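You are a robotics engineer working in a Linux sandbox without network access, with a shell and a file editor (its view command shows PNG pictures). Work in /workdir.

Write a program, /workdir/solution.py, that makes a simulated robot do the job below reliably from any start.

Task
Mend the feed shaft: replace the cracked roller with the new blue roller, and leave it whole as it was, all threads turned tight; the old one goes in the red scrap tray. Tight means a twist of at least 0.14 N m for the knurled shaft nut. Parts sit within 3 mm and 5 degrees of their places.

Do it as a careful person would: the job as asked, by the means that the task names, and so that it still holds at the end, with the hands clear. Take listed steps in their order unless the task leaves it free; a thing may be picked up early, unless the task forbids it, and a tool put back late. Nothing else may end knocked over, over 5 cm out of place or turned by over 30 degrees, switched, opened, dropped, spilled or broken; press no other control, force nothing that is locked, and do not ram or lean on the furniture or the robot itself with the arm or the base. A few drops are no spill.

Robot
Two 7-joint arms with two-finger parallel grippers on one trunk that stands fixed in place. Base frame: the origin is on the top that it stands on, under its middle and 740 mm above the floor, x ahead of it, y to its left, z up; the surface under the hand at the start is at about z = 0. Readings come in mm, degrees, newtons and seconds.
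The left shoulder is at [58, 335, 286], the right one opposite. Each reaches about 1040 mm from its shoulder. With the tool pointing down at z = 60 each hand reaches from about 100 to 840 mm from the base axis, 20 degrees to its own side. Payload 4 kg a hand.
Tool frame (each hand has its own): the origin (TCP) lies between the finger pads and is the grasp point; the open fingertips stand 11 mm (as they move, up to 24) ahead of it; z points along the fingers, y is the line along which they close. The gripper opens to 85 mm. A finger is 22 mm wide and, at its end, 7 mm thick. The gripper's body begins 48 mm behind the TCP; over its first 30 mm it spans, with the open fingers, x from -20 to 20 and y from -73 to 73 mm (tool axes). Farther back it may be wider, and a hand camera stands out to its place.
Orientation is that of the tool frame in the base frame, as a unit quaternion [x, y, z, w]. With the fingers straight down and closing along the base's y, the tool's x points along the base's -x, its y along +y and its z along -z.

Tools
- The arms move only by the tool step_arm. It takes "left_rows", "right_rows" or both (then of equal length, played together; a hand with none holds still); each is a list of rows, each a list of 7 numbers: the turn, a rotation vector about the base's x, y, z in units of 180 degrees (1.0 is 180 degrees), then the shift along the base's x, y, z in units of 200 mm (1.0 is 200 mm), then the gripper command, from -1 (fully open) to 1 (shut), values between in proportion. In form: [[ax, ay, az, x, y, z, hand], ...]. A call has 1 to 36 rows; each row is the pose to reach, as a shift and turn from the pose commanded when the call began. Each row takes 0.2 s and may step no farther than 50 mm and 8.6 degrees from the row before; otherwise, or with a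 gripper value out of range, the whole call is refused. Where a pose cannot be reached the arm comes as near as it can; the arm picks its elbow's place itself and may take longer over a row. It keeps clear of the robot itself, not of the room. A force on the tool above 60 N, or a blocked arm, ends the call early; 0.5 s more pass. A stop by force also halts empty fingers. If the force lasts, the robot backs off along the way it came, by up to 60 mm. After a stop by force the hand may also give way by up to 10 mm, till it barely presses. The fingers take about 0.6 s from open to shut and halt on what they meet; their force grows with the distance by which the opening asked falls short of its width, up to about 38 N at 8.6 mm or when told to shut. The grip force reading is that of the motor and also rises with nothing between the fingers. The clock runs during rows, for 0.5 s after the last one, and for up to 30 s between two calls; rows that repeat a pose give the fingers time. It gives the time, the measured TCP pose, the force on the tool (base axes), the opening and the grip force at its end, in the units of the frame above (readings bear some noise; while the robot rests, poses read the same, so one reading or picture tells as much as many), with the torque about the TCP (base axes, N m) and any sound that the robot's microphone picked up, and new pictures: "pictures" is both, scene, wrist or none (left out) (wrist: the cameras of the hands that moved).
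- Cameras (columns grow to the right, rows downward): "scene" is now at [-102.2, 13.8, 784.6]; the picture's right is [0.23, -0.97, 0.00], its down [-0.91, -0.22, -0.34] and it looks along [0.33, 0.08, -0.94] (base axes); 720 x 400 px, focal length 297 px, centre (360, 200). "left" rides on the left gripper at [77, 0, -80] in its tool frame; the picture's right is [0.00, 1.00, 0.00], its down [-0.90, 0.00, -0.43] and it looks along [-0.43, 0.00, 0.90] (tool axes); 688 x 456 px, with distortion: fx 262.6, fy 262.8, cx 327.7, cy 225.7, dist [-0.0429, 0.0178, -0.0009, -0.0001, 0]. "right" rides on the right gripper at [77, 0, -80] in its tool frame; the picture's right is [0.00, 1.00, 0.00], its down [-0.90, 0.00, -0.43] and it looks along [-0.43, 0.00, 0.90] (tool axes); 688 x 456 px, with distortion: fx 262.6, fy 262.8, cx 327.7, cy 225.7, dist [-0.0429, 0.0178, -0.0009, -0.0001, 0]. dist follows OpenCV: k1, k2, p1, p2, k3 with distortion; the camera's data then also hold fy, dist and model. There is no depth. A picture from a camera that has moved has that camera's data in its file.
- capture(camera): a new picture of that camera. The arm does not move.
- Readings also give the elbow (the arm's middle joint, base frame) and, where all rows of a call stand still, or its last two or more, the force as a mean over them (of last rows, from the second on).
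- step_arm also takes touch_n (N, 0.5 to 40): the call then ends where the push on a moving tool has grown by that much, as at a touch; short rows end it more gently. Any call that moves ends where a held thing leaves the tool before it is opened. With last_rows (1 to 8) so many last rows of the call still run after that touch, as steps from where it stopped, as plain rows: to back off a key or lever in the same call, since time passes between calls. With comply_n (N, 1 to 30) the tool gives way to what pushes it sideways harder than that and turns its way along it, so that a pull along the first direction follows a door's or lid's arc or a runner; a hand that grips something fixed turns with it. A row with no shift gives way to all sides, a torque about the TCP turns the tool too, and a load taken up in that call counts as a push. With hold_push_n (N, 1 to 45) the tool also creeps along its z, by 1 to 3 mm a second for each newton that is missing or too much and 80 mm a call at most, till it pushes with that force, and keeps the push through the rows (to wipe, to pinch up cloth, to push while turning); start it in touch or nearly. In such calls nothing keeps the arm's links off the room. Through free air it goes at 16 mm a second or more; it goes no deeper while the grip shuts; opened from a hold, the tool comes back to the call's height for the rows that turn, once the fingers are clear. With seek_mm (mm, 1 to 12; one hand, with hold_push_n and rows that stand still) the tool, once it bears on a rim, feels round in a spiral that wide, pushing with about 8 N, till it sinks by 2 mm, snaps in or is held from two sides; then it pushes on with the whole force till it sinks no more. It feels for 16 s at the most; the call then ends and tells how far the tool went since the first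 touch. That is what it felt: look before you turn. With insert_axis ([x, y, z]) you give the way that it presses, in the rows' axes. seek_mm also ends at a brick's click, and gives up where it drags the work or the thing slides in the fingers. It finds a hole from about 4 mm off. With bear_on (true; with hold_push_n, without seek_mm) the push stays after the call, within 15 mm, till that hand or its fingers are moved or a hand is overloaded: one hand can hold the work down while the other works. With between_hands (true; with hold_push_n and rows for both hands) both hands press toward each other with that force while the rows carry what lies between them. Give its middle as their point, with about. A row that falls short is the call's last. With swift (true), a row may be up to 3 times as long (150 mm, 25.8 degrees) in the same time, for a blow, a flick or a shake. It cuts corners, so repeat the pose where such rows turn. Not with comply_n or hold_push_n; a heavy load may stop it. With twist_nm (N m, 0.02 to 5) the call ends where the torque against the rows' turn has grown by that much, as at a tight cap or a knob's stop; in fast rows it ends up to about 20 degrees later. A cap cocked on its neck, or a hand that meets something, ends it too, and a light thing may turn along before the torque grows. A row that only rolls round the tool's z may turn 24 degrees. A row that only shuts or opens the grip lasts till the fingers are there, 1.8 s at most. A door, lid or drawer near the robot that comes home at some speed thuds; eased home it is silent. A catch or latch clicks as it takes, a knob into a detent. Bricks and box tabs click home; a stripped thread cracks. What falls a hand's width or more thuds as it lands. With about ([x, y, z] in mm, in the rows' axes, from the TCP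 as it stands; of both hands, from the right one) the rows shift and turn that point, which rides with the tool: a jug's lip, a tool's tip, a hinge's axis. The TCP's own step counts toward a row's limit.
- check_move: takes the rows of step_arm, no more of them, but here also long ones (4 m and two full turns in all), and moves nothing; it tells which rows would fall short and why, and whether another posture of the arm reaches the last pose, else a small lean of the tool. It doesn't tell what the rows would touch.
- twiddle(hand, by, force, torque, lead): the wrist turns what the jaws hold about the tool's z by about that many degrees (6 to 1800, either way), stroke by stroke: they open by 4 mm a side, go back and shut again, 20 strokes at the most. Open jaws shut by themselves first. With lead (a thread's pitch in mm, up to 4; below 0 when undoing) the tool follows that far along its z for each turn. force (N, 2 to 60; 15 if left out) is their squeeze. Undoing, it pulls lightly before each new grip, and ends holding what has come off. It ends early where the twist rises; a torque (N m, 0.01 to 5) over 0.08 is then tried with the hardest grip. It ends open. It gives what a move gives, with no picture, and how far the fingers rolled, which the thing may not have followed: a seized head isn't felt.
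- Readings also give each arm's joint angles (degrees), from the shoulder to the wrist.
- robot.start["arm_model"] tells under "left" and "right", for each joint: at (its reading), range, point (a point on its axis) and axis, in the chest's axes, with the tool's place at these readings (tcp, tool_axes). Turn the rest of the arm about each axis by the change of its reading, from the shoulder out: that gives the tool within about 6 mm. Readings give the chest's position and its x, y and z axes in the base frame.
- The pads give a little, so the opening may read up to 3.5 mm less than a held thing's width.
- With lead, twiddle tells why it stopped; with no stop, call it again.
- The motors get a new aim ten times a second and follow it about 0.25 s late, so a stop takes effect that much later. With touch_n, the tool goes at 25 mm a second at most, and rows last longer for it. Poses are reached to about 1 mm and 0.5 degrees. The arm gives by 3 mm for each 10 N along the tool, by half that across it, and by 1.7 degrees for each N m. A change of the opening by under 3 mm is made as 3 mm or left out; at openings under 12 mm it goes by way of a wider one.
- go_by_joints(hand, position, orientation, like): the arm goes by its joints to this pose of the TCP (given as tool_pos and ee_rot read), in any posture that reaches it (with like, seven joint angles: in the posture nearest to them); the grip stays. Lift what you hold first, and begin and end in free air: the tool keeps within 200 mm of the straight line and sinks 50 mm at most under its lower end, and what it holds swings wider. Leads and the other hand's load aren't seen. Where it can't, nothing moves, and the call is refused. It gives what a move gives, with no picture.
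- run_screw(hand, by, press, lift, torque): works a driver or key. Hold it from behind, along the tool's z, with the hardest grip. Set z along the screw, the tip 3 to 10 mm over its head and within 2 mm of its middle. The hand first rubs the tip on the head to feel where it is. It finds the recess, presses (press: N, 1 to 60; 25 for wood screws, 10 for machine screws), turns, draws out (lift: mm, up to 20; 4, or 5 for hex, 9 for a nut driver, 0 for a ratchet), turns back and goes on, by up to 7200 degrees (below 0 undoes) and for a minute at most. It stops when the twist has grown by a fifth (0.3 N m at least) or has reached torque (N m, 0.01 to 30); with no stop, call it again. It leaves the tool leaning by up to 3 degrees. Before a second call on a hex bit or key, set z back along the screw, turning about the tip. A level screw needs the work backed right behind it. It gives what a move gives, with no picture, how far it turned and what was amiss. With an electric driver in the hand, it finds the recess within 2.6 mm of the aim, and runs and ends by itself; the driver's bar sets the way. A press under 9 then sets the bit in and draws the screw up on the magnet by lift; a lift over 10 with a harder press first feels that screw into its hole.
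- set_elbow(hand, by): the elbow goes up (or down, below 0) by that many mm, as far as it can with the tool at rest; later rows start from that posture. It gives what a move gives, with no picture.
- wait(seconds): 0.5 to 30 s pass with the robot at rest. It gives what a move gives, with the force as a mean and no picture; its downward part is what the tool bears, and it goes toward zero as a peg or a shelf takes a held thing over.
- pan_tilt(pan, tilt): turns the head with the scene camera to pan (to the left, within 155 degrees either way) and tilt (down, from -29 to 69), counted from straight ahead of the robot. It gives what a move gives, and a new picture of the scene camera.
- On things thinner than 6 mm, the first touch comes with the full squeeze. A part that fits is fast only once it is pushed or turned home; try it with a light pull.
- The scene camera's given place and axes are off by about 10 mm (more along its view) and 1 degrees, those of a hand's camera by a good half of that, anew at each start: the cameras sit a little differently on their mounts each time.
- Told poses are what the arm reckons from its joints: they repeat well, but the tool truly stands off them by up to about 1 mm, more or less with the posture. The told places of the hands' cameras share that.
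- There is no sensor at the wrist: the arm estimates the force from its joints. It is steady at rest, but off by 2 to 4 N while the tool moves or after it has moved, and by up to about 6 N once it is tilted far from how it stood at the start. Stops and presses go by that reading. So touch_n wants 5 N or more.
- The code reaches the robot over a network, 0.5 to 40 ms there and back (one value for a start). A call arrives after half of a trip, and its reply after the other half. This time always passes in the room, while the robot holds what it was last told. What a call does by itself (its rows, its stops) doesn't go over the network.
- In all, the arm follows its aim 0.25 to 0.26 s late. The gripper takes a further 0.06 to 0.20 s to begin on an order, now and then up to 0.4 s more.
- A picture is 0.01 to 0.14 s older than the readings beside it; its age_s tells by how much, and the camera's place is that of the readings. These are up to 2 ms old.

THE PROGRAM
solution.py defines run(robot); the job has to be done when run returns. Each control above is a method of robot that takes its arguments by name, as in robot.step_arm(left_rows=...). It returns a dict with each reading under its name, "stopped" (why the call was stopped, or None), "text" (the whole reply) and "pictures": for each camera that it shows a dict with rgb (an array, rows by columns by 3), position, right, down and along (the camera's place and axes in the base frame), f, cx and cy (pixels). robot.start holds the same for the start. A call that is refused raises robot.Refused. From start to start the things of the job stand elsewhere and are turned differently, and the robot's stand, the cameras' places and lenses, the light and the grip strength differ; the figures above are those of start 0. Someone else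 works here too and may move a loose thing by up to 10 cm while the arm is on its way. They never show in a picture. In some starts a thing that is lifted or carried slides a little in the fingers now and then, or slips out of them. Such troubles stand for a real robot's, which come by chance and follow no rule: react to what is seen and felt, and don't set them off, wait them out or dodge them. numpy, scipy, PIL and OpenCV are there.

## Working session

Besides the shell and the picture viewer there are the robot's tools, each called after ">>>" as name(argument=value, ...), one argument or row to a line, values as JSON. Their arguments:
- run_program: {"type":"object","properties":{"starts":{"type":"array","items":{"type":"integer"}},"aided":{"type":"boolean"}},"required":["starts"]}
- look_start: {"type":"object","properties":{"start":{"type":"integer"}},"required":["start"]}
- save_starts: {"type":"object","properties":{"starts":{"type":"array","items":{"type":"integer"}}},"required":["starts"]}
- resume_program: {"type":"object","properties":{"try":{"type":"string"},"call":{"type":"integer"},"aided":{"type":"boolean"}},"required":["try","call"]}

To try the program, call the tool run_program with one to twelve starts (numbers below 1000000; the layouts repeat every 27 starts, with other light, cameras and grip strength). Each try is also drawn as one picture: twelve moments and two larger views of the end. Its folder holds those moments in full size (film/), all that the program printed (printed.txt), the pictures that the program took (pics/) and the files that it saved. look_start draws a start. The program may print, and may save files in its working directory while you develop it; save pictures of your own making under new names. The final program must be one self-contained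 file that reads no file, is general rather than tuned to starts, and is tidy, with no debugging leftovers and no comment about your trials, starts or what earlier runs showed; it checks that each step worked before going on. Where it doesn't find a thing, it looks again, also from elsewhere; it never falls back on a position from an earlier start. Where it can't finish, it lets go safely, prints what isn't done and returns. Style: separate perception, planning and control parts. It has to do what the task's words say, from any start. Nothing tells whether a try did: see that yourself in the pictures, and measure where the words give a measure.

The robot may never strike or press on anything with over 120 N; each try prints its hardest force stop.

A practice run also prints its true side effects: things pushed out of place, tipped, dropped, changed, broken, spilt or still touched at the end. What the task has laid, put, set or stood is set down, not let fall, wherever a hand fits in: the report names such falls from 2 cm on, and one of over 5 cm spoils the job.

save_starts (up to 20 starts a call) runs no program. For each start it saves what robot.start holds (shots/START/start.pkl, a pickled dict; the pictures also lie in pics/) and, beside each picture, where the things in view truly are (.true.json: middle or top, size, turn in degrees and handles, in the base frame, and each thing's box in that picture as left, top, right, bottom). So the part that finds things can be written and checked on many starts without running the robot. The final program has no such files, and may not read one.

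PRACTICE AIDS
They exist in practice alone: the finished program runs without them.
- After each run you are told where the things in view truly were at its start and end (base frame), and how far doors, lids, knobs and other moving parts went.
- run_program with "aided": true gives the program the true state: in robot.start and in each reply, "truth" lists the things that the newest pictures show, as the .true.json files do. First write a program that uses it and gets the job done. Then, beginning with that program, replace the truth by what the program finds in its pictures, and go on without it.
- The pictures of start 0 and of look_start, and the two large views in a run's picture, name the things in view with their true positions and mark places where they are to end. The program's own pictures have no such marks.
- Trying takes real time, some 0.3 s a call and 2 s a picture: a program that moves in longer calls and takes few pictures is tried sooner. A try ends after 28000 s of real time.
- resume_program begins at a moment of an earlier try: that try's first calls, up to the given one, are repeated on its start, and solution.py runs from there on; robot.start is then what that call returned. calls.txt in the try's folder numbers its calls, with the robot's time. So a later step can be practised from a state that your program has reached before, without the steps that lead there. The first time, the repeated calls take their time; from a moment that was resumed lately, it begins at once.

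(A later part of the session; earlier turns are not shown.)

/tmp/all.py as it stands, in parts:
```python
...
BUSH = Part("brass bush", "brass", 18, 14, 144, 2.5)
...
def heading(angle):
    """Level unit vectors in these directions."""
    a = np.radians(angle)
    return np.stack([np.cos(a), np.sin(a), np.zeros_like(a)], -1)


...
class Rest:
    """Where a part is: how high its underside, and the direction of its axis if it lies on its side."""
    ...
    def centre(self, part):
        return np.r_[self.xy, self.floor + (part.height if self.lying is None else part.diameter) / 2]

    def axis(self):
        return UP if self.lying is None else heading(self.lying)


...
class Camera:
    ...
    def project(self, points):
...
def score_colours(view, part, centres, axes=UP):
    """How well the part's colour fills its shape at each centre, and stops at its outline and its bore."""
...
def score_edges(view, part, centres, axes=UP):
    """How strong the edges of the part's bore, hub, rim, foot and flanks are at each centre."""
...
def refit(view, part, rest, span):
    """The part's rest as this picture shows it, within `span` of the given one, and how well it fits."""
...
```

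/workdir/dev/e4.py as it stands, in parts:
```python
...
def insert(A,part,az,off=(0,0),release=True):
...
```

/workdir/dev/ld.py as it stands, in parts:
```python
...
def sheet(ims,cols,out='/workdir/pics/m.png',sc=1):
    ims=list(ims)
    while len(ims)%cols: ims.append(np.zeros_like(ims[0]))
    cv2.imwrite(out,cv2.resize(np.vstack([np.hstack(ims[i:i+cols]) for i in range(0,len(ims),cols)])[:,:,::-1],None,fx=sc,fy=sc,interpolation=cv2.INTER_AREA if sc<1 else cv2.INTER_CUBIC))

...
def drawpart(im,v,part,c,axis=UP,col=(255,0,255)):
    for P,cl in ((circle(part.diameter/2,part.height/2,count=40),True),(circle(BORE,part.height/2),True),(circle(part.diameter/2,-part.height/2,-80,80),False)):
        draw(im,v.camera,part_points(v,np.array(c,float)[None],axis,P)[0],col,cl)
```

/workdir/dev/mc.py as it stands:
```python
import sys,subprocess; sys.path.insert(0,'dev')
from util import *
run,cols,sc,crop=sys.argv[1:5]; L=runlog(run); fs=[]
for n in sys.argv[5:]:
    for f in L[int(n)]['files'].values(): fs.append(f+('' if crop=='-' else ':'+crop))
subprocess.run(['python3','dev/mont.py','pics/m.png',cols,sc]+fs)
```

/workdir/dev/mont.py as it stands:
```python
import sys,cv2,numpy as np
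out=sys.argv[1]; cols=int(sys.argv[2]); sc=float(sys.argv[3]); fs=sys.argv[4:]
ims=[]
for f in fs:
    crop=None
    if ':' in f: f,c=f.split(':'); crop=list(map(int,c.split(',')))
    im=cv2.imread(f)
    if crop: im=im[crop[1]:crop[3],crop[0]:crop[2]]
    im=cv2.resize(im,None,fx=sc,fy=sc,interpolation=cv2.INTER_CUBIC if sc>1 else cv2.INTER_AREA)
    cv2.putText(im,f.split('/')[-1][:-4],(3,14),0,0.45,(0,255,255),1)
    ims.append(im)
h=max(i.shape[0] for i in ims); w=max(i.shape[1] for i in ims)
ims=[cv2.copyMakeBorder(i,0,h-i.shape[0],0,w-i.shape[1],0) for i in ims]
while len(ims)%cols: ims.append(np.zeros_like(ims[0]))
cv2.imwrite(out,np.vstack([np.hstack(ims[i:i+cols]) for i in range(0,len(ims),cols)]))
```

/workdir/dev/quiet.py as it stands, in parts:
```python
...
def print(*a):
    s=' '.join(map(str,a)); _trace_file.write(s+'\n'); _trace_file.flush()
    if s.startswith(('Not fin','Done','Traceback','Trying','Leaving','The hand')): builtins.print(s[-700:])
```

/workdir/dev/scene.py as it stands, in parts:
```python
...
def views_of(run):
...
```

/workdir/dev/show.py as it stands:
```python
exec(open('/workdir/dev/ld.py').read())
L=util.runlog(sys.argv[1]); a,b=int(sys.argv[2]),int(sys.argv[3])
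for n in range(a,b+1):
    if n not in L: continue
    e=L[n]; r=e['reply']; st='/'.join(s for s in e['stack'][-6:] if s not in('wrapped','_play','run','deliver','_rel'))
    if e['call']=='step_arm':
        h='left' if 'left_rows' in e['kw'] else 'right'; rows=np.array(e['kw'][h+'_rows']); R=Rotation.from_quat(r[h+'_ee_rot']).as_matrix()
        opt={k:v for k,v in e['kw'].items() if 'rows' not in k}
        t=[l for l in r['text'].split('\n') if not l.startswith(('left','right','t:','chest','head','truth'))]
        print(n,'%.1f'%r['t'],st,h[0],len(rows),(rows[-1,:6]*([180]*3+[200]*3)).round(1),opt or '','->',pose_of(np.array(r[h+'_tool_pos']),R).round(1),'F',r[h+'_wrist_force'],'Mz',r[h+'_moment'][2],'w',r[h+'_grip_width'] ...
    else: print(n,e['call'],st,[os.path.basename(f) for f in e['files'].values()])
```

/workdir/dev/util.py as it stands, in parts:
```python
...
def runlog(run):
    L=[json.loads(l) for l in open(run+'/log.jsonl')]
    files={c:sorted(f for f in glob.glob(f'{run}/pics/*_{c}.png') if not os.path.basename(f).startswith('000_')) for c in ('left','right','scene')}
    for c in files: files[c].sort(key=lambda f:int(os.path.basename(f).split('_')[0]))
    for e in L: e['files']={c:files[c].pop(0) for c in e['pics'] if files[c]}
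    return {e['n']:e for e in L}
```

View /workdir/pics/m.png

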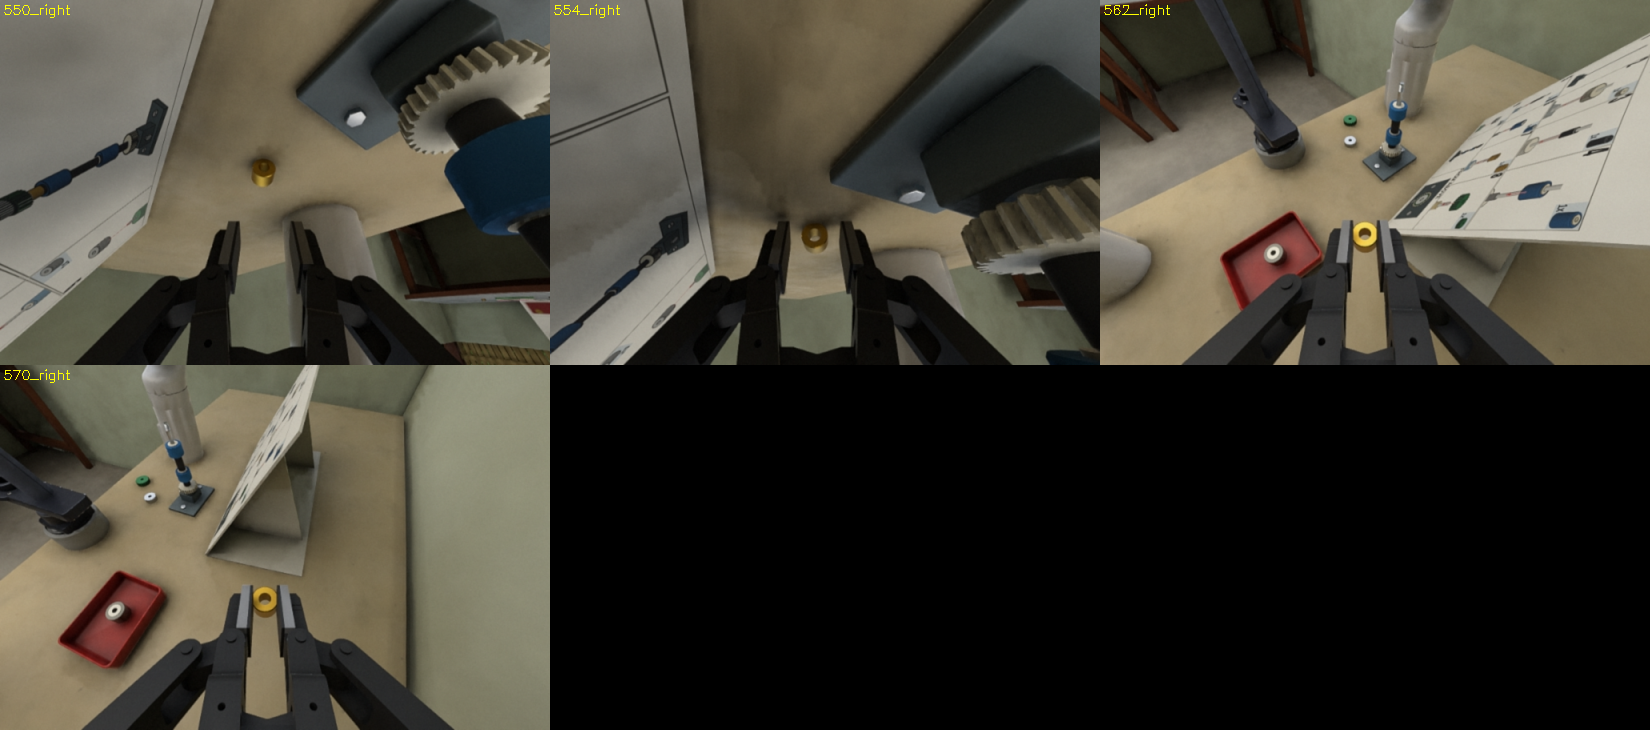

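```bash
cd /workdir; grep -h -E "begin .* -(60|55|45|35)\. \]" -A2 runs/0{18,19,20,23}_*/trace.txt | cut -c1-150 | head -120; ls runs/023_start241/film
```

```text
[227 348s] begin right long spacer [267.7  37.2  20.6 -30.  -60. ] stroke 0.0 q [  94.   41.   -0.   91.   46.   91. -142.]
   release at [274.   34.    1.4] F [-1.6 -1.3  0.7]
[239 363s] begin right long spacer [274.6  33.9  19.5 -60.   30. ] stroke 0.0 q [ 29.  16. -10. 109. -33.  55. -79.]
--
[286 448s] begin right upper roller [274.5 234.   18.4  10.  -60. ] stroke 0.0 q [ 107.   42.   17.   90.   60.   60. -122.]
   release at [273.7 234.3  -0.1] F [-3.1 -2.8 -0.1]
[298 462s] begin right upper roller [273.7 234.   12.8  10.    0. ] stroke 0.0 q [ 61.  45. -20.  53.  14.  84. -67.]
--
[218 328s] begin right long spacer [206.4 -23.1  16.  -57.  -45. ] stroke 0.0 q [  75.   36.  -20.   89.   31.  100. -160.]
Trying again: there is no room for the hand at the long spacer.
[224 337s] begin right long spacer [203.8 -42.4   9.5  12.    0. ] stroke 0.0 q [ 38.   8. -28. 112.   4.  62. -56.]
--
[242 363s] begin right long spacer [259.1  22.6  20.6 -30.  -60. ] stroke 0.0 q [  93.   40.   -4.   94.   47.   92. -146.]
   release at [264.6  19.5   1.9] F [-1.5  1.8 -1.1]
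[254 378s] begin right long spacer [265.1  20.4  19.5 -60.   30. ] stroke 0.0 q [ 27.  14. -11. 112. -34.  55. -78.]
--
[290 432s] begin right upper roller [265.2  19.1  18.4 -30.  -60. ] stroke 0.0 q [  94.   39.   -1.   95.   46.   91. -144.]
   release at [265.6  19.5   0.3] F [-2.   1.4  0.4]
[302 446s] begin right upper roller [265.3  19.6  12.8 -30.    0. ] stroke 0.0 q [ 51.  17. -11.  98.   4.  65. -93.]
--
[264 380s] begin left upper roller [362.6  78.2  18.4  70.  -60. ] stroke 0.0 q [  63.   47.  -10.   80.   40.  106. -151.]
   release at [362.3  78.1  -0.5] F [ 2.8 -0.9 -0.2]
[276 398s] begin left upper roller [ 363.    78.3   16.1 -110.    20. ] stroke 0.0 q [ 32.  26. -32.  93.  29.  80.  39.]
--
[241 357s] begin left long spacer [ 170.6 -241.2   20.6 -130.   -60. ] stroke 0.0 q [-123.  -37. -165.  101.  -79.   71.  133.]
   release at [ 166.5 -247.     1.5] F [ 0.6 -1.3 -0.3]
[256 378s] begin left long spacer [ 166.4 -247.1   19.5   10.    30. ] stroke 0.0 q [-100.  -52. -133.   55.  -59.  103.  -55.]
--
[498 674s] begin left brass bush [ 238.1 -256.4   16.   -48.   -45. ] stroke 0.0 q [ -54.  -40. -114.  105.  -49.   18.   10.]
Trying again: the jaws shut at 0 mm, which is not the brass bush.
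   check 511 left hand would fall short: row 2 (row 2: joint 3, 5 at its end (1 is at the shoulder); short by 4.0 mm and 10.0 degrees; another posture
--
[377 498s] begin left upper roller [  63.9  -93.3   18.4 -190.   -60. ] stroke 0.0 q [ 61.  45.   4.  82. -43. 100. 144.]
   release at [ 63.5 -93.1   3.1] F [2.3 1.7 0.4]
[392 519s] begin left upper roller [  61.9  -94.8   16.1 -120.    20. ] stroke 0.0 q [114.  35.  32.  78.  -6.  88.  37.]
--
[267 396s] begin right upper roller [175.6 327.5  18.4 110.  -60. ] stroke 0.0 q [ 25.  53. -63. 103.  -3.   1.  58.]
   release at [175.2 327.3  -3.9] F [ 1.2 -0.6  2.8]
[280 414s] begin right upper roller [175.6 326.5  16.1 -40.   20. ] stroke 0.0 q [ 87.  50.  42.  52. -50.  86. -94.]
--
[269 383s] begin left long spacer [288.   19.   20.6  50.  -60. ] stroke 0.0 q [ -77.  -48. -144.   86.   24.   87. -127.]
   release at [292.6  24.2  -0.3] F [0.3 2.7 0.1]
[281 400s] begin left long spacer [292.7  23.7  19.5 -90.   30. ] stroke 0.0 q [-102.  -37. -150.   79.    1.   92.   41.]
--
[346 482s] begin left upper roller [271.5 128.4  18.4  80.  -60. ] stroke 0.0 q [ -81.  -52. -125.   91.    7.   93. -125.]
   release at [271.4 128.2  -1.6] F [-1.1  2.3  2.5]
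[358 500s] begin left upper roller [271.4 127.2  16.1 -90.   20. ] stroke 0.0 q [  6.  39. -82. 104.  38.  94.  -8.]
--
[280 408s] begin left long spacer [ 283.2 -187.4   20.6    0.   -60. ] stroke 0.0 q [  92.   43.   -7.   88.   66.   79. -131.]
   release at [ 290.1 -187.3    0.7] F [ 0.2  1.  -2.8]
[292 423s] begin left long spacer [ 290.9 -187.5   19.5   20.    30. ] stroke 0.0 q [ 35.  49. -35.  58.  -4.  83. -81.]
--
[382 550s] begin left upper roller [230.2 517.6  18.4 180.  -60. ] stroke 0.0 q [  -0.   43.   36.   96.   10.   97. -144.]
   release at [230.6 518.2  -0.3] F [ 1.7 -2.7 -3.8]
[394 567s] begin left upper roller [230.6 518.   16.1  40.   20. ] stroke 0.0 q [ 79. -29. 104. 110.  22.  84. -24.]
--
[265 372s] begin right long spacer [ 384.6 -176.    20.6  120.   -60. ] stroke 0.0 q [-40.  49. -49.  97. -19.  77. 123.]
   release at [ 381.6 -169.3    0.9] F [0.2 1.3 2.3]
[277 390s] begin right long spacer [ 380.1 -168.9   19.5  -20.    30. ] stroke 0.0 q [  0.  30. -19.  88.  -9.  87. -36.]
--
[275 418s] begin left long spacer [382.  -28.   17.1  40.  -60. ] stroke 0.0 q [  77.   46.   -3.   82.   51.   93. -136.]
   release at [387.7 -23.8   1.1] F [-1.8 -1.2  1.8]
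[288 438s] begin left long spacer [ 389.1  -23.3   19.5 -120.    30. ] stroke 0.0 q [ 39.  48. -52.  71.  52. 104.  32.]
--
[406 577s] begin left long spacer [425.6 -58.   17.1  30.  -60. ] stroke 0.0 q [ -80.  -53. -132.   82.   26.   64. -107.]
   release at [432.3 -54.6   2.2] F [-1.2 -1.7  0.5]
[418 594s] begin left long spacer [ 433.8  -54.2   19.5 -120.    30. ] stroke 0.0 q [-107.  -48. -145.   58.    4.   89.   73.]
--
[510 727s] begin right brass bush [331.7 -40.9   8.8 140.  -60. ] stroke 0.0 q [-25.  79. -92.  92.  20.  76.  80.]
Trying again: the brass bush did not come to stand at the right height.
[518 736s] begin right brass bush [448.1 -90.5   8.8 110.  -60. ] stroke 0.0 q [-42.  76. -90.  95.  21.  61.  73.]
Trying again: the brass bush did not come to stand at the right height.
[526 746s] begin right brass bush [522.7 -17.6   8.8  90.  -60. ] stroke 0.0 q [-36.  70. -83.  99.  21.  34.  60.]
Trying again: the brass bush did not come to stand at the right height.
[534 755s] begin right brass bush [540.2  87.    8.8  90.  -60. ] stroke 0.0 q [-21.  68. -78.  92.  20.  28.  56.]
Trying again: the brass bush did not come to stand at the right height.
   heard 539 thud
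--
[268 374s] begin right long spacer [273.3 259.1  16.  100.  -45. ] stroke 0.0 q [ 17.  45. -64. 100.  36.  20.  12.]
[273 380s] grasp w 14.8 out 0.6 below 16.0 (16.0) ref None
[278 390s] begin right long spacer [181.2 313.9  17.6 -20.   45. ] stroke 0.0 q [ 47.  61. -39.  44. -12.  83. -88.]
--
[349 493s] begin right brass bush [252.9  36.5   8.8 -20.  -60. ] stroke 0.0 q [  88.   38.  -16.   99.   55.   92. -148.]
   release at [258.4  34.8   4.7] F [ 0.5 -1.9  1.5]
[361 508s] begin right brass bush [259.4  34.7  13.9  50.   20. ] stroke 0.0 q [ 34.  42. -48.  75.  20.  94. -31.]
--
[230 340s] begin right long spacer [213.2 286.7  16.  120.  -45. ] stroke 0.0 q [ 26.  47. -56.  89.   2.  32.  57.]
[236 346s] relocate long spacer Rest(xy=array([177.8, 338.2]), floor=np.float64(0.0), lying=np.float64(120.0), on_shaft=False)
Trying again: the long spacer is not where it was.
[240 351s] begin right long spacer [178.6 336.7  16.2 120.  -55. ] stroke 0.0 q [ 28.  55. -62.  90.   2.  22.  59.]
[245 357s] grasp w 14.7 out 1.8 below 16.2 (16.2) ref None
[250 368s] begin right long spacer [175.1 280.3  18.8 -30.   35. ] stroke 0.0 q [ 54.  44. -15.  64. -26.  71. -86.]
00_0s.png
01_26s.png
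02_72s.png
03_104s.png
04_147s.png
05_232s.png
06_332s.png
07_507s.png
08_596s.png
09_701s.png
10_866s.png
11_970s.pnggrep: runs/018_*/trace.txt: No such file or directory
```

```bash
cd /workdir; python3 dev/show.py runs/023_start241 520 541 | cut -c1-240; python3 - <<'EOF'
import sys; sys.path.insert(0,'dev')
from util import *
L=runlog('runs/023_start241')
for n in (512,513,514,520,521,522,529,530,537,538,539):
    r=L[n]['reply']; print(n,r['right_elbow'],r['right_joint angles'],r['right_moment'])
print(L[514]['reply']['text'][:1500])
EOF
```

```text
520 738.3 put/set_down/move r 6 [   0.     0.     0.     0.     0.  -172.2]  -> [447.3 -90.4  56.6 109.9 -60. ] F [3.4, 0.7, 1.0] Mz 0.43 w 16.3 
521 740.2 put/set_down/move r 4 [  0.   0.   0.   0.   0. -36.] {'touch_n': 10} -> [447.6 -90.   21.3 110.  -60.2] F [3.4, 0.5, 4.4] Mz 0.51 w 16.3 
522 741.3 set_down/lower/shift/move r 10 [  0.  -0.  -0.   0.   0. -26.] {'touch_n': 5} -> [447.8 -90.4  21.3 110.  -60.1] F [3.7, -0.3, 2.7] Mz 0.44 w 16.3 stopped in row 3 (right hand): the force on the tool changed by as much as was aske
523 744.0 ascend/move r 11 [ -0.    0.    0.    0.    0.  207.7]  -> [448.1 -89.7 229.5 110.  -60.1] F [2.1, 0.8, 1.4] Mz 0.2 w 16.3 
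524 check_move put/begin/travel/can_follow []
525 745.7 begin/travel/move r 4 [  0.   -0.  -20.   69.9  72.    0. ]  -> [522.4 -18.1 229.1  89.9 -60.2] F [2.5, -1.4, 1.2] Mz 0.26 w 16.3 
526 check_move put/begin/can_follow []
527 capture put/set_down/check_spot/look ['579_right.png']
528 747.5 put/set_down/move r 6 [   0.     0.     0.     0.     0.  -172.2]  -> [521.5 -17.3  56.6  90.  -60.2] F [4.0, -0.5, 2.0] Mz 0.58 w 16.3 
529 749.5 put/set_down/move r 4 [  0.   0.   0.   0.   0. -36.] {'touch_n': 10} -> [522.4 -17.2  21.2  89.9 -60.3] F [2.7, -1.0, 3.9] Mz 0.25 w 16.3 
530 750.6 set_down/lower/shift/move r 10 [  0.   0.   0.   0.   0. -26.] {'touch_n': 5} -> [522.5 -17.4  21.2  90.  -60.2] F [2.0, -1.7, 3.1] Mz 0.03 w 16.3 stopped in row 3 (right hand): the force on the tool changed by as much as was aske
531 753.3 ascend/move r 11 [  0.    0.    0.    0.    0.  207.9]  -> [522.8 -17.8 229.6  90.  -60.2] F [4.7, -1.3, 1.9] Mz 0.52 w 16.3 
532 check_move put/begin/travel/can_follow []
533 755.2 begin/travel/move r 4 [  0.    0.   -0.   17.4 104.6   0. ]  -> [539.7  87.7 228.7  90.  -60.2] F [4.3, -3.0, 1.6] Mz 0.41 w 16.3 
534 check_move put/begin/can_follow []
535 capture put/set_down/check_spot/look ['587_right.png']
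536 757.0 put/set_down/move r 6 [   0.     0.     0.     0.     0.  -172.2]  -> [539.7  87.5  56.5  90.1 -60.2] F [4.4, -0.6, 1.2] Mz 0.56 w 16.3 
537 759.0 put/set_down/move r 4 [  0.   0.   0.   0.   0. -36.] {'touch_n': 10} -> [539.7  86.9  21.2  89.9 -60.3] F [4.0, -1.2, 3.7] Mz 0.6 w 16.3 
538 760.0 set_down/lower/shift/move r 10 [  0.   0.   0.   0.   0. -26.] {'touch_n': 5} -> [539.8  86.9  21.1  90.1 -60.2] F [3.3, -0.8, 2.8] Mz 0.48 w 16.3 stopped in row 3 (right hand): the force on the tool changed by as much as was aske
539 761.9 ascend/move r 11 [  0.    0.    0.    0.    0.  207.9]  -> [540.1  86.7 164.5  89.9 -60.1] F [3.4, -0.2, 1.6] Mz 0.38 w 0.0 heard: thud / stopped in row 8 (right hand): the held thing left the tool; the commanded pose is now the m
540 762.8 ascend/jaws r 1 [0. 0. 0. 0. 0. 0.]  -> [540.   86.9 164.5  90.  -60.1] F [3.0, -1.5, 1.8] Mz 0.4 w 32.0 
541 764.1 ascend/move r 4 [-0.1 -0.   0.1  0.1  0.4 64.5]  -> [539.6  86.8 229.4  89.9 -60. ] F [3.5, -2.6, 0.6] Mz 0.42 w 32.0 
512 [438.0, -513.9, 266.0] [-24.4, 93.5, -79.8, 93.3, 32.4, 68.1, 89.3] [-0.43, 0.45, 0.63]
513 [437.0, -511.1, 239.9] [-24.2, 97.1, -77.9, 91.9, 35.0, 67.7, 91.3] [-0.43, 0.08, 0.32]
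514 [436.9, -511.1, 241.9] [-24.2, 96.9, -77.8, 92.0, 35.0, 67.5, 91.3] [-0.4, 0.09, 0.4]
520 [372.3, -611.9, 279.0] [-40.7, 91.8, -77.6, 96.5, 31.9, 52.6, 82.2] [-0.34, 0.31, 0.43]
521 [373.0, -610.0, 253.8] [-40.4, 95.2, -75.2, 95.0, 33.6, 51.8, 84.8] [-0.41, 0.28, 0.51]
522 [372.9, -610.0, 255.0] [-40.4, 95.0, -75.1, 95.1, 33.6, 51.7, 84.7] [-0.4, 0.21, 0.44]
529 [405.0, -572.1, 288.0] [-33.7, 90.5, -68.8, 99.5, 31.9, 22.9, 72.4] [-0.46, 0.32, 0.25]
530 [405.2, -572.0, 288.8] [-33.7, 90.4, -68.8, 99.5, 31.9, 22.9, 72.4] [-0.4, 0.31, 0.03]
537 [454.9, -476.2, 296.0] [-19.1, 89.4, -67.6, 92.2, 29.5, 16.9, 68.2] [-0.38, 0.51, 0.6]
538 [454.9, -475.9, 296.8] [-19.0, 89.3, -67.6, 92.2, 29.5, 16.9, 68.2] [-0.31, 0.36, 0.48]
539 [433.0, -478.9, 411.0] [-20.4, 73.6, -73.9, 94.2, 22.8, 23.2, 59.6] [-0.47, 0.4, 0.38]
t: 731.6
left_tool_pos: [-264.5, 655.3, 346.6]
left_ee_rot: [0.407, 0.914, -0.001, -0.002]
left_wrist_force: [0.4, -1.3, -2.5]
left_moment: [0.36, 0.11, 0.0]
left_grip_width: 43.5
left_finger_force: 0.1
left_joint angles: [-173.4, 48.7, -95.6, 72.8, 51.1, 105.3, -38.9]
left_elbow: [-251.1, 354.0, 568.0]
right_tool_pos: [341.6, -49.9, 29.5]
right_ee_rot: [0.295, 0.813, 0.173, -0.471]
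right_wrist_force: [1.6, 2.2, 2.6]
right_moment: [-0.4, 0.09, 0.4]
right_grip_width: 16.3
right_finger_force: 41.2
right_joint angles: [-24.2, 96.9, -77.8, 92.0, 35.0, 67.5, 91.3]
right_elbow: [436.9, -511.1, 241.9]
right joints allow a turn about the tool's z of: [350.0, -110.0]
chest position: [0.1, 0.1, 285.8]
chest axes: [[1.0, 0.0, 0.0], [0.0, 1.0, 0.0], [0.0, 0.0, 1.0]]
head pan, tilt: [-8.4, 68.7]
stopped in row 3 (right hand): the force on the tool changed by as much as was asked; the commanded pose now lies on the row's line, as far along as the tool got
```

```bash
cd /workdir; python3 dev/show.py runs/023_start241 472 503 | cut -c1-200 | grep -v check_move; python3 dev/mc.py runs/023_start241 4 3 260,170,400,330 474 477 488 489 490 491 492 493 499 503 511 519
```

```text
473 678.8 fetch/take_from_table/move r 6 [   0.     0.     0.     0.     0.  -170.4]  -> [179.9 282.5  58.3  11.1   0.1] F [2.2, 0.0, 2.2] Mz -0.06 w 29.4 
474 capture fetch/take_from_table/aim/look ['524_right.png']
475 679.9 take_from_table/aim/settle/move r 2 [ 0.   0.   4.  -0.7 -2.3  0. ]  -> [179.6 280.8  59.   15.1   0. ] F [2.2, -1.7, 2.3] Mz -0.05 w 29.4 
476 682.6 fetch/take_from_table/move r 11 [  0.   0.   0.   0.   0. -48.] {'touch_n': 12} -> [179.7 280.2  10.2  15.1   0.2] F [1.3, 0.3, 2.2] Mz -0.1 w 29.4 
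477 capture fetch/take_from_table/aim/look ['527_right.png']
478 683.6 take_from_table/aim/settle/move r 2 [ 0.   0.  -1.   0.4  2.2  0. ]  -> [180.  282.9  10.7  13.9   0. ] F [0.8, -0.9, 1.9] Mz -0.08 w 29.4 
479 684.7 take_from_table/grasp/jaws r 1 [0. 0. 0. 0. 0. 0.]  -> [180.  283.   10.8  13.9   0. ] F [0.8, -0.9, 2.0] Mz -0.08 w 14.1 
480 687.7 ascend/move r 12 [  0.    0.    0.    0.    0.  218.4]  -> [180.  282.3 228.7  14.    0. ] F [1.4, 0.0, 2.9] Mz -0.13 w 14.1 
482 689.5 begin/travel/move r 4 [ 0.   0.  16.   5.  -2.1  0. ]  -> [184.7 280.8 228.4  30.1  -0. ] F [0.3, 0.2, 2.1] Mz 0.06 w 14.1 
484 capture put/set_down/check_spot/look ['534_right.png']
485 691.3 put/set_down/move r 6 [   0.     0.     0.     0.     0.  -170.4]  -> [185.2 280.4  58.5  30.   -0.1] F [0.8, -1.3, 2.1] Mz 0.01 w 14.1 
486 693.2 put/set_down/move r 4 [  0.   0.   0.   0.   0. -36.] {'touch_n': 10} -> [185.  280.7  22.2  30.   -0. ] F [0.8, -0.7, 1.8] Mz -0.09 w 14.1 
487 695.3 set_down/lower/shift/move r 10 [  0.   0.   0.   0.   0. -26.] {'touch_n': 5} -> [184.8 281.4  10.6  30.   -0.1] F [2.5, -1.5, 1.7] Mz 0.0 w 14.1 stopped in row 8 (right hand): the force on 
488 696.4 set_down/lower/shift/move r 5 [  0.   0.  -0.   0.   0. -14.] {'touch_n': 5} -> [184.8 280.9  10.6  30.   -0. ] F [2.5, -0.8, 0.8] Mz 0.04 w 14.1 stopped in row 3 (right hand): the force on 
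489 697.4 set_down/release/jaws r 1 [0. 0. 0. 0. 0. 0.]  -> [184.8 280.9  10.5  30.   -0. ] F [2.3, -0.8, 0.6] Mz 0.05 w 28.5 
490 698.7 put/set_down/move r 4 [ 0.   0.   0.   0.   0.  48.1]  -> [184.7 280.5  59.1  30.   -0.1] F [1.0, 0.3, 0.2] Mz -0.07 w 28.5 
491 capture put/set_down/look ['541_right.png']
492 wait put/set_down/look_again []
493 capture put/set_down/look_again/look ['544_right.png']
494 703.4 ascend/move r 9 [  0.    0.    0.    0.    0.  170.4]  -> [184.2 280.8 229.3  30.   -0.1] F [-0.1, 1.3, 2.5] Mz -0.06 w 28.5 
496 706.9 begin/travel/move r 14 [  6.8  32.1 -81.9   5.4 -10.3  -2.1]  -> [185.9 276.4 229.4 -53.8  30.1] F [1.1, -0.2, 2.1] Mz 0.05 w 32.3 
498 708.7 fetch/take_from_table/move r 6 [   0.    0.    0.    0.    0. -166.]  -> [185.5 276.5  63.4 -53.7  30.1] F [0.1, 0.8, 2.0] Mz -0.05 w 32.3 
499 capture fetch/take_from_table/aim/look ['550_right.png']
500 709.9 take_from_table/aim/settle/move r 3 [ -0.   -0.  -10.    4.4 -10.7   0. ]  -> [191.6 267.   63.7 -64.   30.2] F [2.2, -0.3, 0.9] Mz 0.08 w 32.3 
501 710.6 take_from_table/aim/settle/move r 1 [-0.2 -0.1  0.  -0.9  0.6 -0.6]  -> [190.5 267.   62.5 -64.   30.1] F [2.3, 0.0, 1.0] Mz 0.17 w 32.3 
502 713.3 fetch/take_from_table/move r 11 [  0.   0.   0.   0.   0. -48.] {'touch_n': 12} -> [190.4 267.3  14.2 -64.   30.1] F [1.7, 0.4, 2.2] Mz 0.21 w 32.3 
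503 capture fetch/take_from_table/aim/look ['554_right.png']
```

View /workdir/pics/m.png

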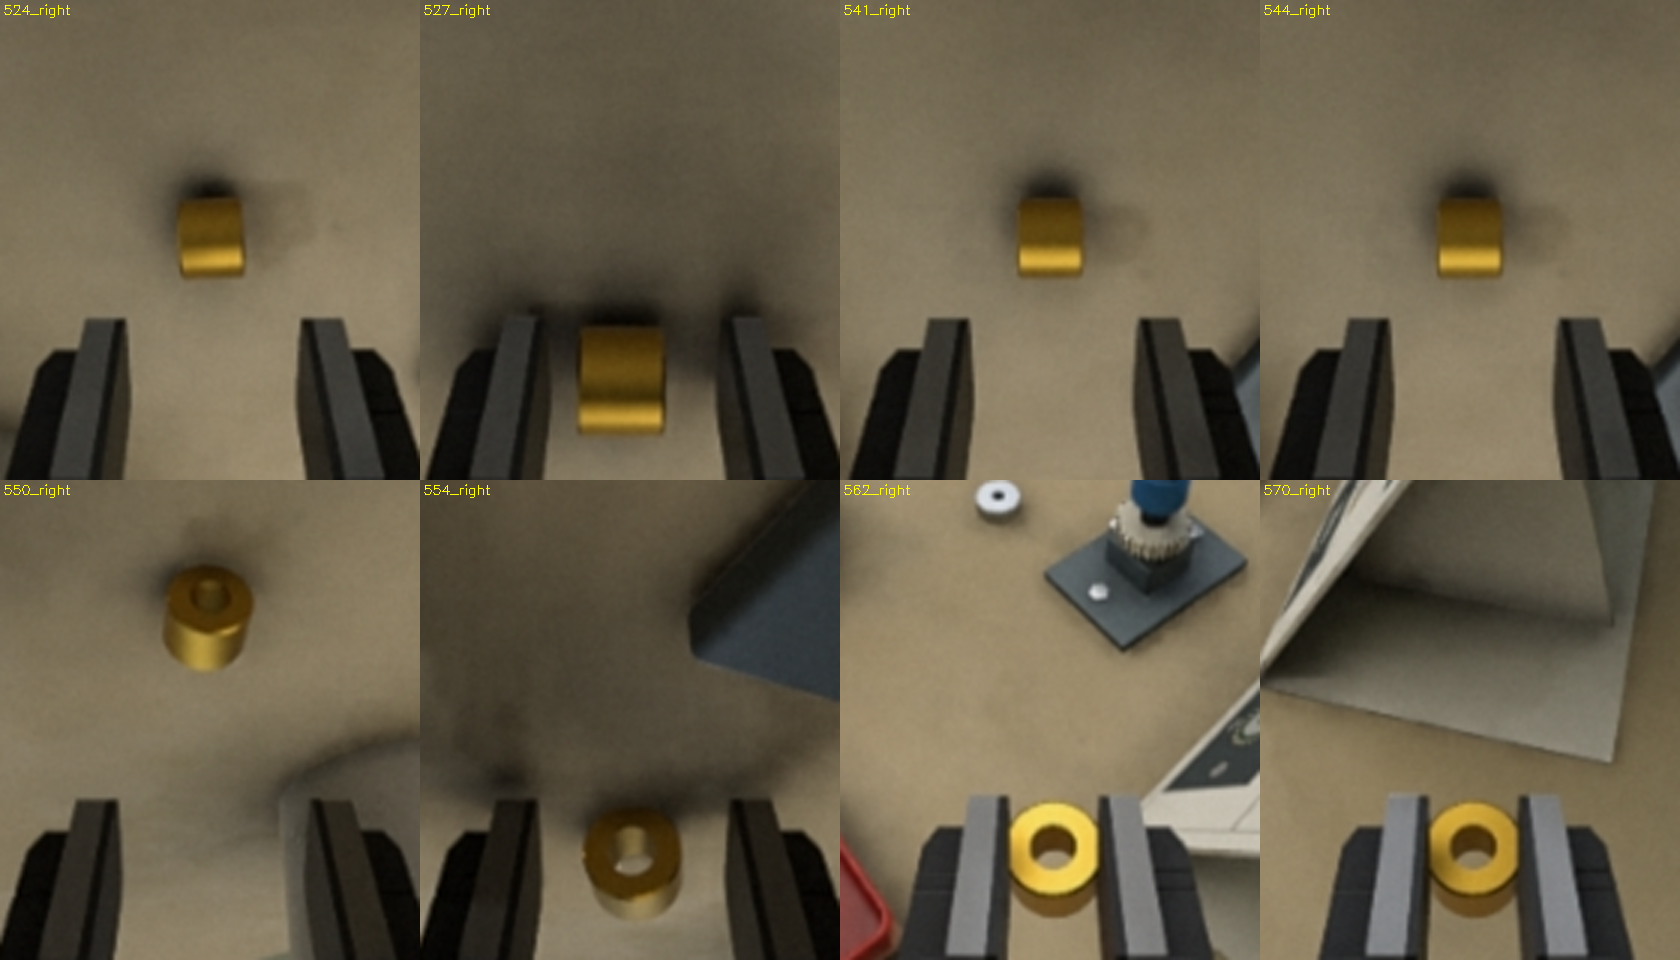

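```bash
cd /workdir; cat dev/scene.py; cat dev/ld.py; head -3 runs/023_start241/trace.txt | cut -c1-300
```

```text
# rebuilds world + views of an aided run from its log
exec(open('/workdir/dev/p1.py').read().split("if __name__")[0])
import re
def views_of(run):
    s=int(run.split('start')[1]); L=util.runlog(run); txt=open(run+('/trace.txt' if os.path.exists(run+'/trace.txt') else '/printed.txt')).read()
    mounts={}
    w=mkworld(s%27)[1]
    last=None; cal=[(int(m[1]),np.array(eval(m[2]))) for m in re.finditer(r'\[(\d+) \d+s\] calibrate (\[.*?\])',txt)]
    for n,m in cal: mounts[L[n]['kw']['camera']]=m
    for n,e in L.items():
        r=e['reply']
        if 'right_tool_pos' in r: last=r
        if e['call']!='capture' or e['kw']['camera'] not in mounts or 'truth' not in r: continue
        h=e['kw']['camera']; p=util.load(e['files'][h]); cam=Camera.of(p).remounted(mounts[h]); w.rests={}; T=[]
        for side in HANDS: w.arms[side]=(np.array(last[side+'_elbow']),np.array(last[side+'_tool_pos']),Rotation.from_quat(last[side+'_ee_rot']).as_matrix())
        for t in r['truth']:
            if t['name']=='red scrap tray': w.tray=np.array([*t['centre'][:2],t['yaw']])
            if t['name'] in NAMES:
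                q=NAMES[t['name']]; c=np.array(t['centre'])
                if q is ROLLER and ROLLER in w.rests: q=SPARE
                lying=None if t['tilt']<30 or t['tilt']>150 else 0.
                rest=Rest(c[:2],c[2]-(q.height if lying is None else q.diameter)/2,lying,bool(c[2]>50 and np.linalg.norm(c[:2]-w.shaft[:2])<5))
                if c[2]<35 or rest.on_shaft: w.rests[q]=rest
        v=View(p,cam,w.open_table(cam,h),fingers_of(last,h)); v.pic=p; v.rep=last; v.hand=h; v.truth=r['truth']
        yield n,e,v,w
import sys,pickle,glob,json,time,os
sys.path.insert(0,'/workdir/dev')
import util
_src=''.join(open(f).read() for f in sorted(glob.glob('/workdir/src/[a-e]_*.py')))
open('/tmp/all.py','w').write(_src); exec(compile(_src,'/tmp/all.py','exec'))
np.set_printoptions(suppress=True,linewidth=220,precision=2)
def start(s): return pickle.load(open(f'/workdir/shots/{s}/start.pkl','rb'))
def layout(s):
    th={}
    for c in ['scene','left','right']:
        for t in json.load(open(f'/workdir/shots/{s}/pics/000_{c}.true.json'))['things']:
            th[(t['name'],tuple(t.get('centre',t.get('top'))))]=t
    L=list(th.values()); g=lambda n:[t for t in L if t['name']==n]; pl=lambda t:np.array([*t.get('centre',t.get('top'))[:2],t['yaw']])
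    return dict(shaft=pl(g('knurled shaft nut')[0]),leaflet=pl(g('leaflet')[0]),tray=pl(g('feed scrap')[0]),spare=pl([t for t in g('blue roller') if t['centre'][2]<20][0]))
def draw(im,cam,P,col,closed=True):
    cv2.polylines(im,[(cam.project(np.array(P,float))*16).astype(np.int32)],closed,col,1,cv2.LINE_AA,4)
def rect(h,z): return np.array([[-h[0],-h[1],z],[h[0],-h[1],z],[h[0],h[1],z],[-h[0],h[1],z]],float)
def dense(P):
    return np.vstack([np.linspace(a,b,12) for a,b in zip(P,np.roll(P,-1,0))])
def drawworld(im,cam,w):
    if w.table is not None: draw(im,cam,dense(placed(w.table,rect(TABLE,0))),(0,255,255))
    if w.shaft is None: return
    draw(im,cam,dense(placed(w.shaft,rect(PLATE,8))),(255,255,0)); draw(im,cam,placed(w.shaft,circle(14,183)),(255,0,255)); draw(im,cam,dense(placed(w.tray,rect(TRAY,30))),(0,255,0))
    L=rect(LEAFLET,0); L[2:,2]=265; L[2:,1]=LEAFLET_LEAN-LEAFLET[1]; draw(im,cam,dense(placed(w.leaflet,L)),(255,0,0))
def sheet(ims,cols,out='/workdir/pics/m.png',sc=1):
    ims=list(ims)
    while len(ims)%cols: ims.append(np.zeros_like(ims[0]))
    cv2.imwrite(out,cv2.resize(np.vstack([np.hstack(ims[i:i+cols]) for i in range(0,len(ims),cols)])[:,:,::-1],None,fx=sc,fy=sc,interpolation=cv2.INTER_AREA if sc<1 else cv2.INTER_CUBIC))

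NAMES={'knurled shaft nut':NUT,'belt pulley':PULLEY,'brass bush':BUSH,'blue roller':ROLLER,'long spacer':SPACER,'cracked roller':CRACKED}
def fingers_of(rep,hand):
    R=Rotation.from_quat(rep[hand+'_ee_rot']).as_matrix(); b=hand_balls(rep[hand+'_grip_width'])[1]
    return np.c_[rep[hand+'_tool_pos']+b[:,:3]@R.T,b[:,3]]
def drawpart(im,v,part,c,axis=UP,col=(255,0,255)):
    for P,cl in ((circle(part.diameter/2,part.height/2,count=40),True),(circle(BORE,part.height/2),True),(circle(part.diameter/2,-part.height/2,-80,80),False)):
        draw(im,v.camera,part_points(v,np.array(c,float)[None],axis,P)[0],col,cl)
[3 4s] survey shaft [175.4 163.6 -91.3] tray [ 208.5 -124.6   89. ] leaf [357.  251.9 -84.1] table [304.7 169.3 -91.3] spare None hand right
[25 32s] calibrate [-0.84, -7.62, -10.93, 0.09, -0.13, 0.09] [172.7 167.9] views 5
[25 32s] measure_shaft shaft [172.7 167.9 -91.3] tray [ 204.8 -118.3   89. ] leaf [354.3 256.2 -84.1] table [302.  173.6 -91.3] spare Rest(xy=array([100.9, 244.9]), floor=np.float64(0.0), lying=None, on_shaft=False) hand right
```

```bash
cd /workdir; cat > /tmp/a.py <<'EOF'
exec(open('/workdir/dev/scene.py').read())
ims=[]
for n,e,v,w in views_of('runs/023_start241'):
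    if n in (474,477,491,499,503):
        t=[t for t in v.truth if t['name']=='brass bush']; print(n,t)
        if not t: continue
        c=np.array(t[0]['centre']); ly={474:101,477:105,491:120,499:126,503:116}[n]
        g=Rest(np.array({474:[179.7,283.6],477:[179.6,280.8],491:[184.8,280.9],499:[184.1,279.],503:[190,268.6]}[n]),0.,ly)
        r,f=refit(v,BUSH,g,14 if n in(474,499) else 6); print(r,f)
        for cc,l in ((c,120),(r.centre(BUSH),r.lying)):
            print('  ',score_colours(v,BUSH,cc[None],heading(l)),score_edges(v,BUSH,cc[None],heading(l)))
        im=cv2.resize(v.pic['rgb'][...,:3].copy(),None,fx=4,fy=4,interpolation=cv2.INTER_CUBIC)
        class C: project=staticmethod(lambda p:v.camera.project(p)*4+1.5); position=v.camera.position
        class V: camera=C
        drawpart(im,V,BUSH,c,heading(120 if n>480 else 105),(0,255,0)); drawpart(im,V,BUSH,r.centre(BUSH),r.axis())
        ims.append(im[170*4:330*4,280*4:380*4])
    if n>503: break
sheet(ims,5,sc=0.9)
EOF
python3 /tmp/a.py
```

```text
474 [{'name': 'brass bush', 'centre': [179.0, 282.0, 8.0], 'size': [18.0, 18.0, 14.0], 'yaw': -166.0, 'tilt': 90, 'foot_top_z': [-3.0, 20.0]}]
Rest(xy=array([178.81, 281.21]), floor=0.0, lying=np.float64(104.0), on_shaft=False) 0.5815484
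   [0.56] [0.9]
   [0.85] [0.99]
477 [{'name': 'brass bush', 'centre': [179.0, 282.0, 8.0], 'size': [18.0, 18.0, 14.0], 'yaw': -166.0, 'tilt': 90, 'foot_top_z': [-3.0, 20.0]}]
Rest(xy=array([178.93, 283.25]), floor=0.0, lying=np.float64(104.0), on_shaft=False) 0.56601727
   [0.57] [0.79]
   [0.91] [0.84]
491 [{'name': 'brass bush', 'centre': [184.0, 280.0, 8.0], 'size': [18.0, 18.0, 14.0], 'yaw': -150.0, 'tilt': 90, 'foot_top_z': [-3.0, 20.0]}]
Rest(xy=array([183.11, 280.88]), floor=0.0, lying=np.float64(116.0), on_shaft=False) 0.5735246
   [0.49] [1.06]
   [0.78] [1.02]
499 [{'name': 'brass bush', 'centre': [184.0, 280.0, 8.0], 'size': [18.0, 18.0, 14.0], 'yaw': -150.0, 'tilt': 90, 'foot_top_z': [-3.0, 20.0]}]
Rest(xy=array([189.61, 269.04]), floor=0.0, lying=np.float64(116.0), on_shaft=False) 0.75124234
   [0.6] [0.88]
   [0.76] [0.71]
503 [{'name': 'brass bush', 'centre': [184.0, 280.0, 8.0], 'size': [18.0, 18.0, 14.0], 'yaw': -150.0, 'tilt': 90, 'foot_top_z': [-3.0, 20.0]}]
Rest(xy=array([189.67, 269.63]), floor=0.0, lying=np.float64(118.0), on_shaft=False) 0.5776924
   [0.58] [0.96]
   [0.58] [0.9]
```

View /workdir/pics/m.png

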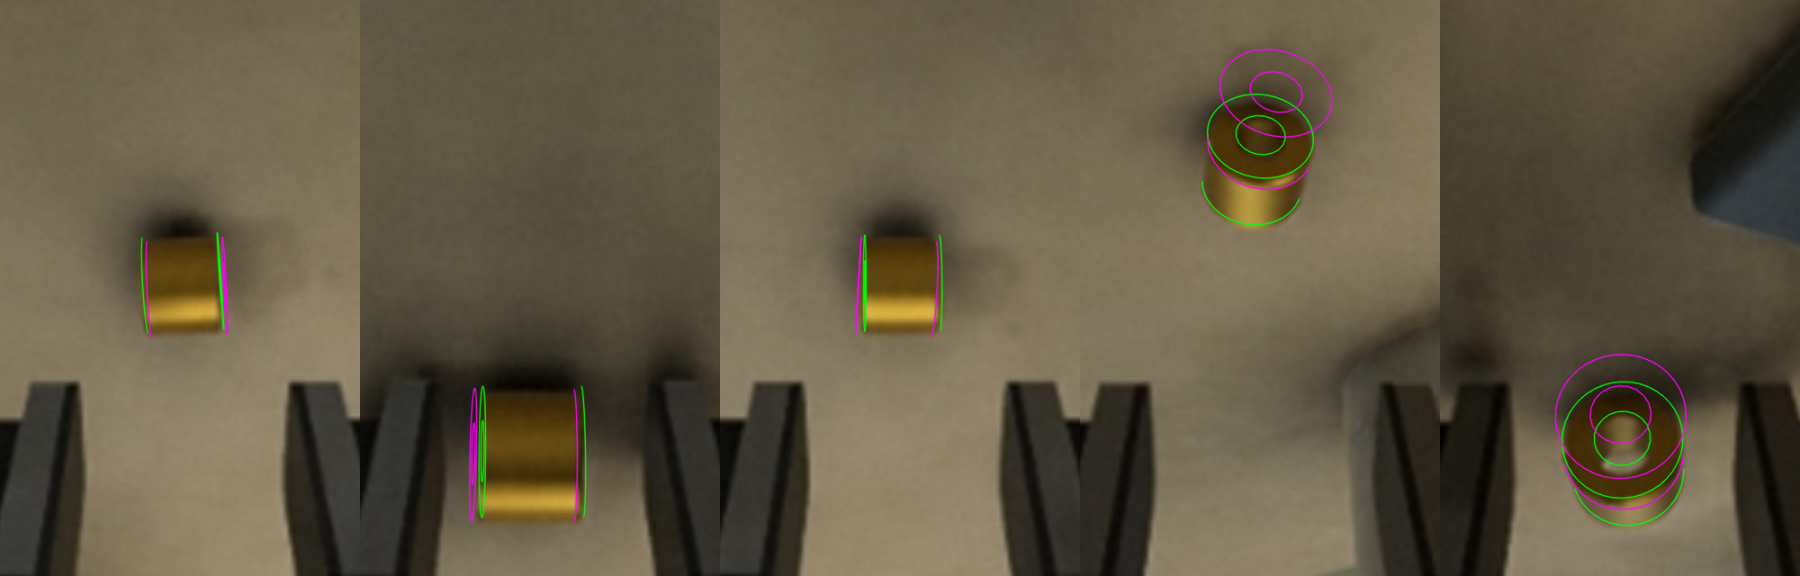

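```bash
cd /workdir; cat dev/t7.py; ls -d runs/0{17,18,19,20,23}_* | tr '\n' ' '; du -sh runs
```

```text
exec(open('/workdir/dev/scene.py').read())
step=int(sys.argv[1]); res=[]
for run in sys.argv[2:]:
    for k,(n,e,v,w) in enumerate(views_of(run)):
        if k%step or '_tighten' in e['stack'] and k%(4*step): continue
        for q in STACK:
            r0=w.rests.get(q); loose=r0 is not None and not r0.on_shaft
            if q is ROLLER and SPARE in w.rests and not w.rests[SPARE].on_shaft and not loose: q=SPARE; r0=w.rests[q]; loose=True
            for mode in (['true','decoy'] if loose else ['decoy']):
                key=q if mode=='true' else replace(q,name='ghost')
                t0=time.time(); r=find_part(v,w,key); dt=time.time()-t0
                sc=None
                if r: c=r.centre(q)[None]; sc=[score_colours(v,q,c,r.axis())[0],score_outline(v,q,c,r.axis(),r.floor)[0],score_edges(v,q,c,r.axis())[0]]
                crop=None
                if r:
                    im=v.pic['rgb'].copy(); drawpart(im,v,q,r.centre(q),r.axis()); u,vv=v.camera.project(r.centre(q)).astype(int); im=cv2.copyMakeBorder(im,50,50,50,50,0)
                    crop=cv2.resize(im[vv:vv+100,u:u+100],(160,160)) if 0<=u<688 and 0<=vv<456 else np.zeros((160,160,3),np.uint8)
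                    cv2.putText(crop,f'{run[-2:]}:{n} {q.name[-6:]}',(2,12),0,.42,(255,255,0),1); cv2.putText(crop,'%.2f %.2f %.2f'%tuple(sc),(2,155),0,.42,(255,255,0),1)
                    r.crop=crop
                if mode=='true':
                    vis=in_view(v,w,r0.centre(q)+circle(q.diameter/2,0,count=6),(q,'tray')).all(); d=np.linalg.norm(r0.centre(q)-v.camera.position)
                    ok=r is not None and np.linalg.norm(r.xy-r0.xy)<6 and (r.lying is None)==(r0.lying is None)
                    if vis or ok: res.append((run[-2:],n,q.name,'ok' if ok else 'miss' if r is None else 'wrong',d,sc,dt,r))
                    elif r: res.append((run[-2:],n,q.name,'false',0,sc,dt,r))
                elif r: res.append((run[-2:],n,q.name,'false',0,sc,dt,r))
for q in STACK+(SPARE,):
    for kind in ('ok','miss','wrong','false'):
        R=[x for x in res if x[2]==q.name and x[3]==kind]
        if not R: continue
        S=np.array([x[5] for x in R if x[5]])
        print(q.name,kind,len(R),*([f'p5 {np.percentile(S,5,axis=0)} med {np.median(S,0)}'] if kind=='ok' else []),'' if kind=='ok' else ' '.join(f"{x[0]}:{x[1]}@{x[4]:.0f}"+(f"{np.round(x[5],2).tolist()}{'L' if x[7].lying is not None else ''}{'' if x[7].floor==0 else 'f%d'%x[7].floor}" if x[5] else '') for x in sorted(R,key=lambda x:-(x[5] or [0,0])[1])[:7]))
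print('max time',max(x[6] for x in res))

F=sorted([x for x in res if x[3] in('false','wrong')],key=lambda x:-x[5][1]-x[5][0]/2); seen=set(); ims=[]
for x in F:
    if (x[0],x[1],x[2]) not in seen: seen.add((x[0],x[1],x[2])); ims.append(x[7].crop)
if ims: sheet(ims[:48],8)
runs/017_start160 runs/018_start189 runs/018_start190 runs/018_start192 runs/018_start200 runs/018_start201 runs/018_start204 runs/018_start207 runs/018_start208 runs/018_start209 runs/018_start210 runs/018_start212 runs/018_start214 runs/019_start217 runs/019_start218 runs/019_start221 runs/019_start223 runs/019_start227 runs/019_start229 runs/019_start236 runs/019_start240 runs/020_start219 runs/020_start221 runs/020_start222 runs/020_start224 runs/020_start228 runs/020_start233 runs/020_start238 runs/020_start240 runs/023_start190 runs/023_start221 runs/023_start222 runs/023_start241 runs/023_start245 runs/023_start250 runs/023_start256 runs/023_start262 1.2G	runs
```

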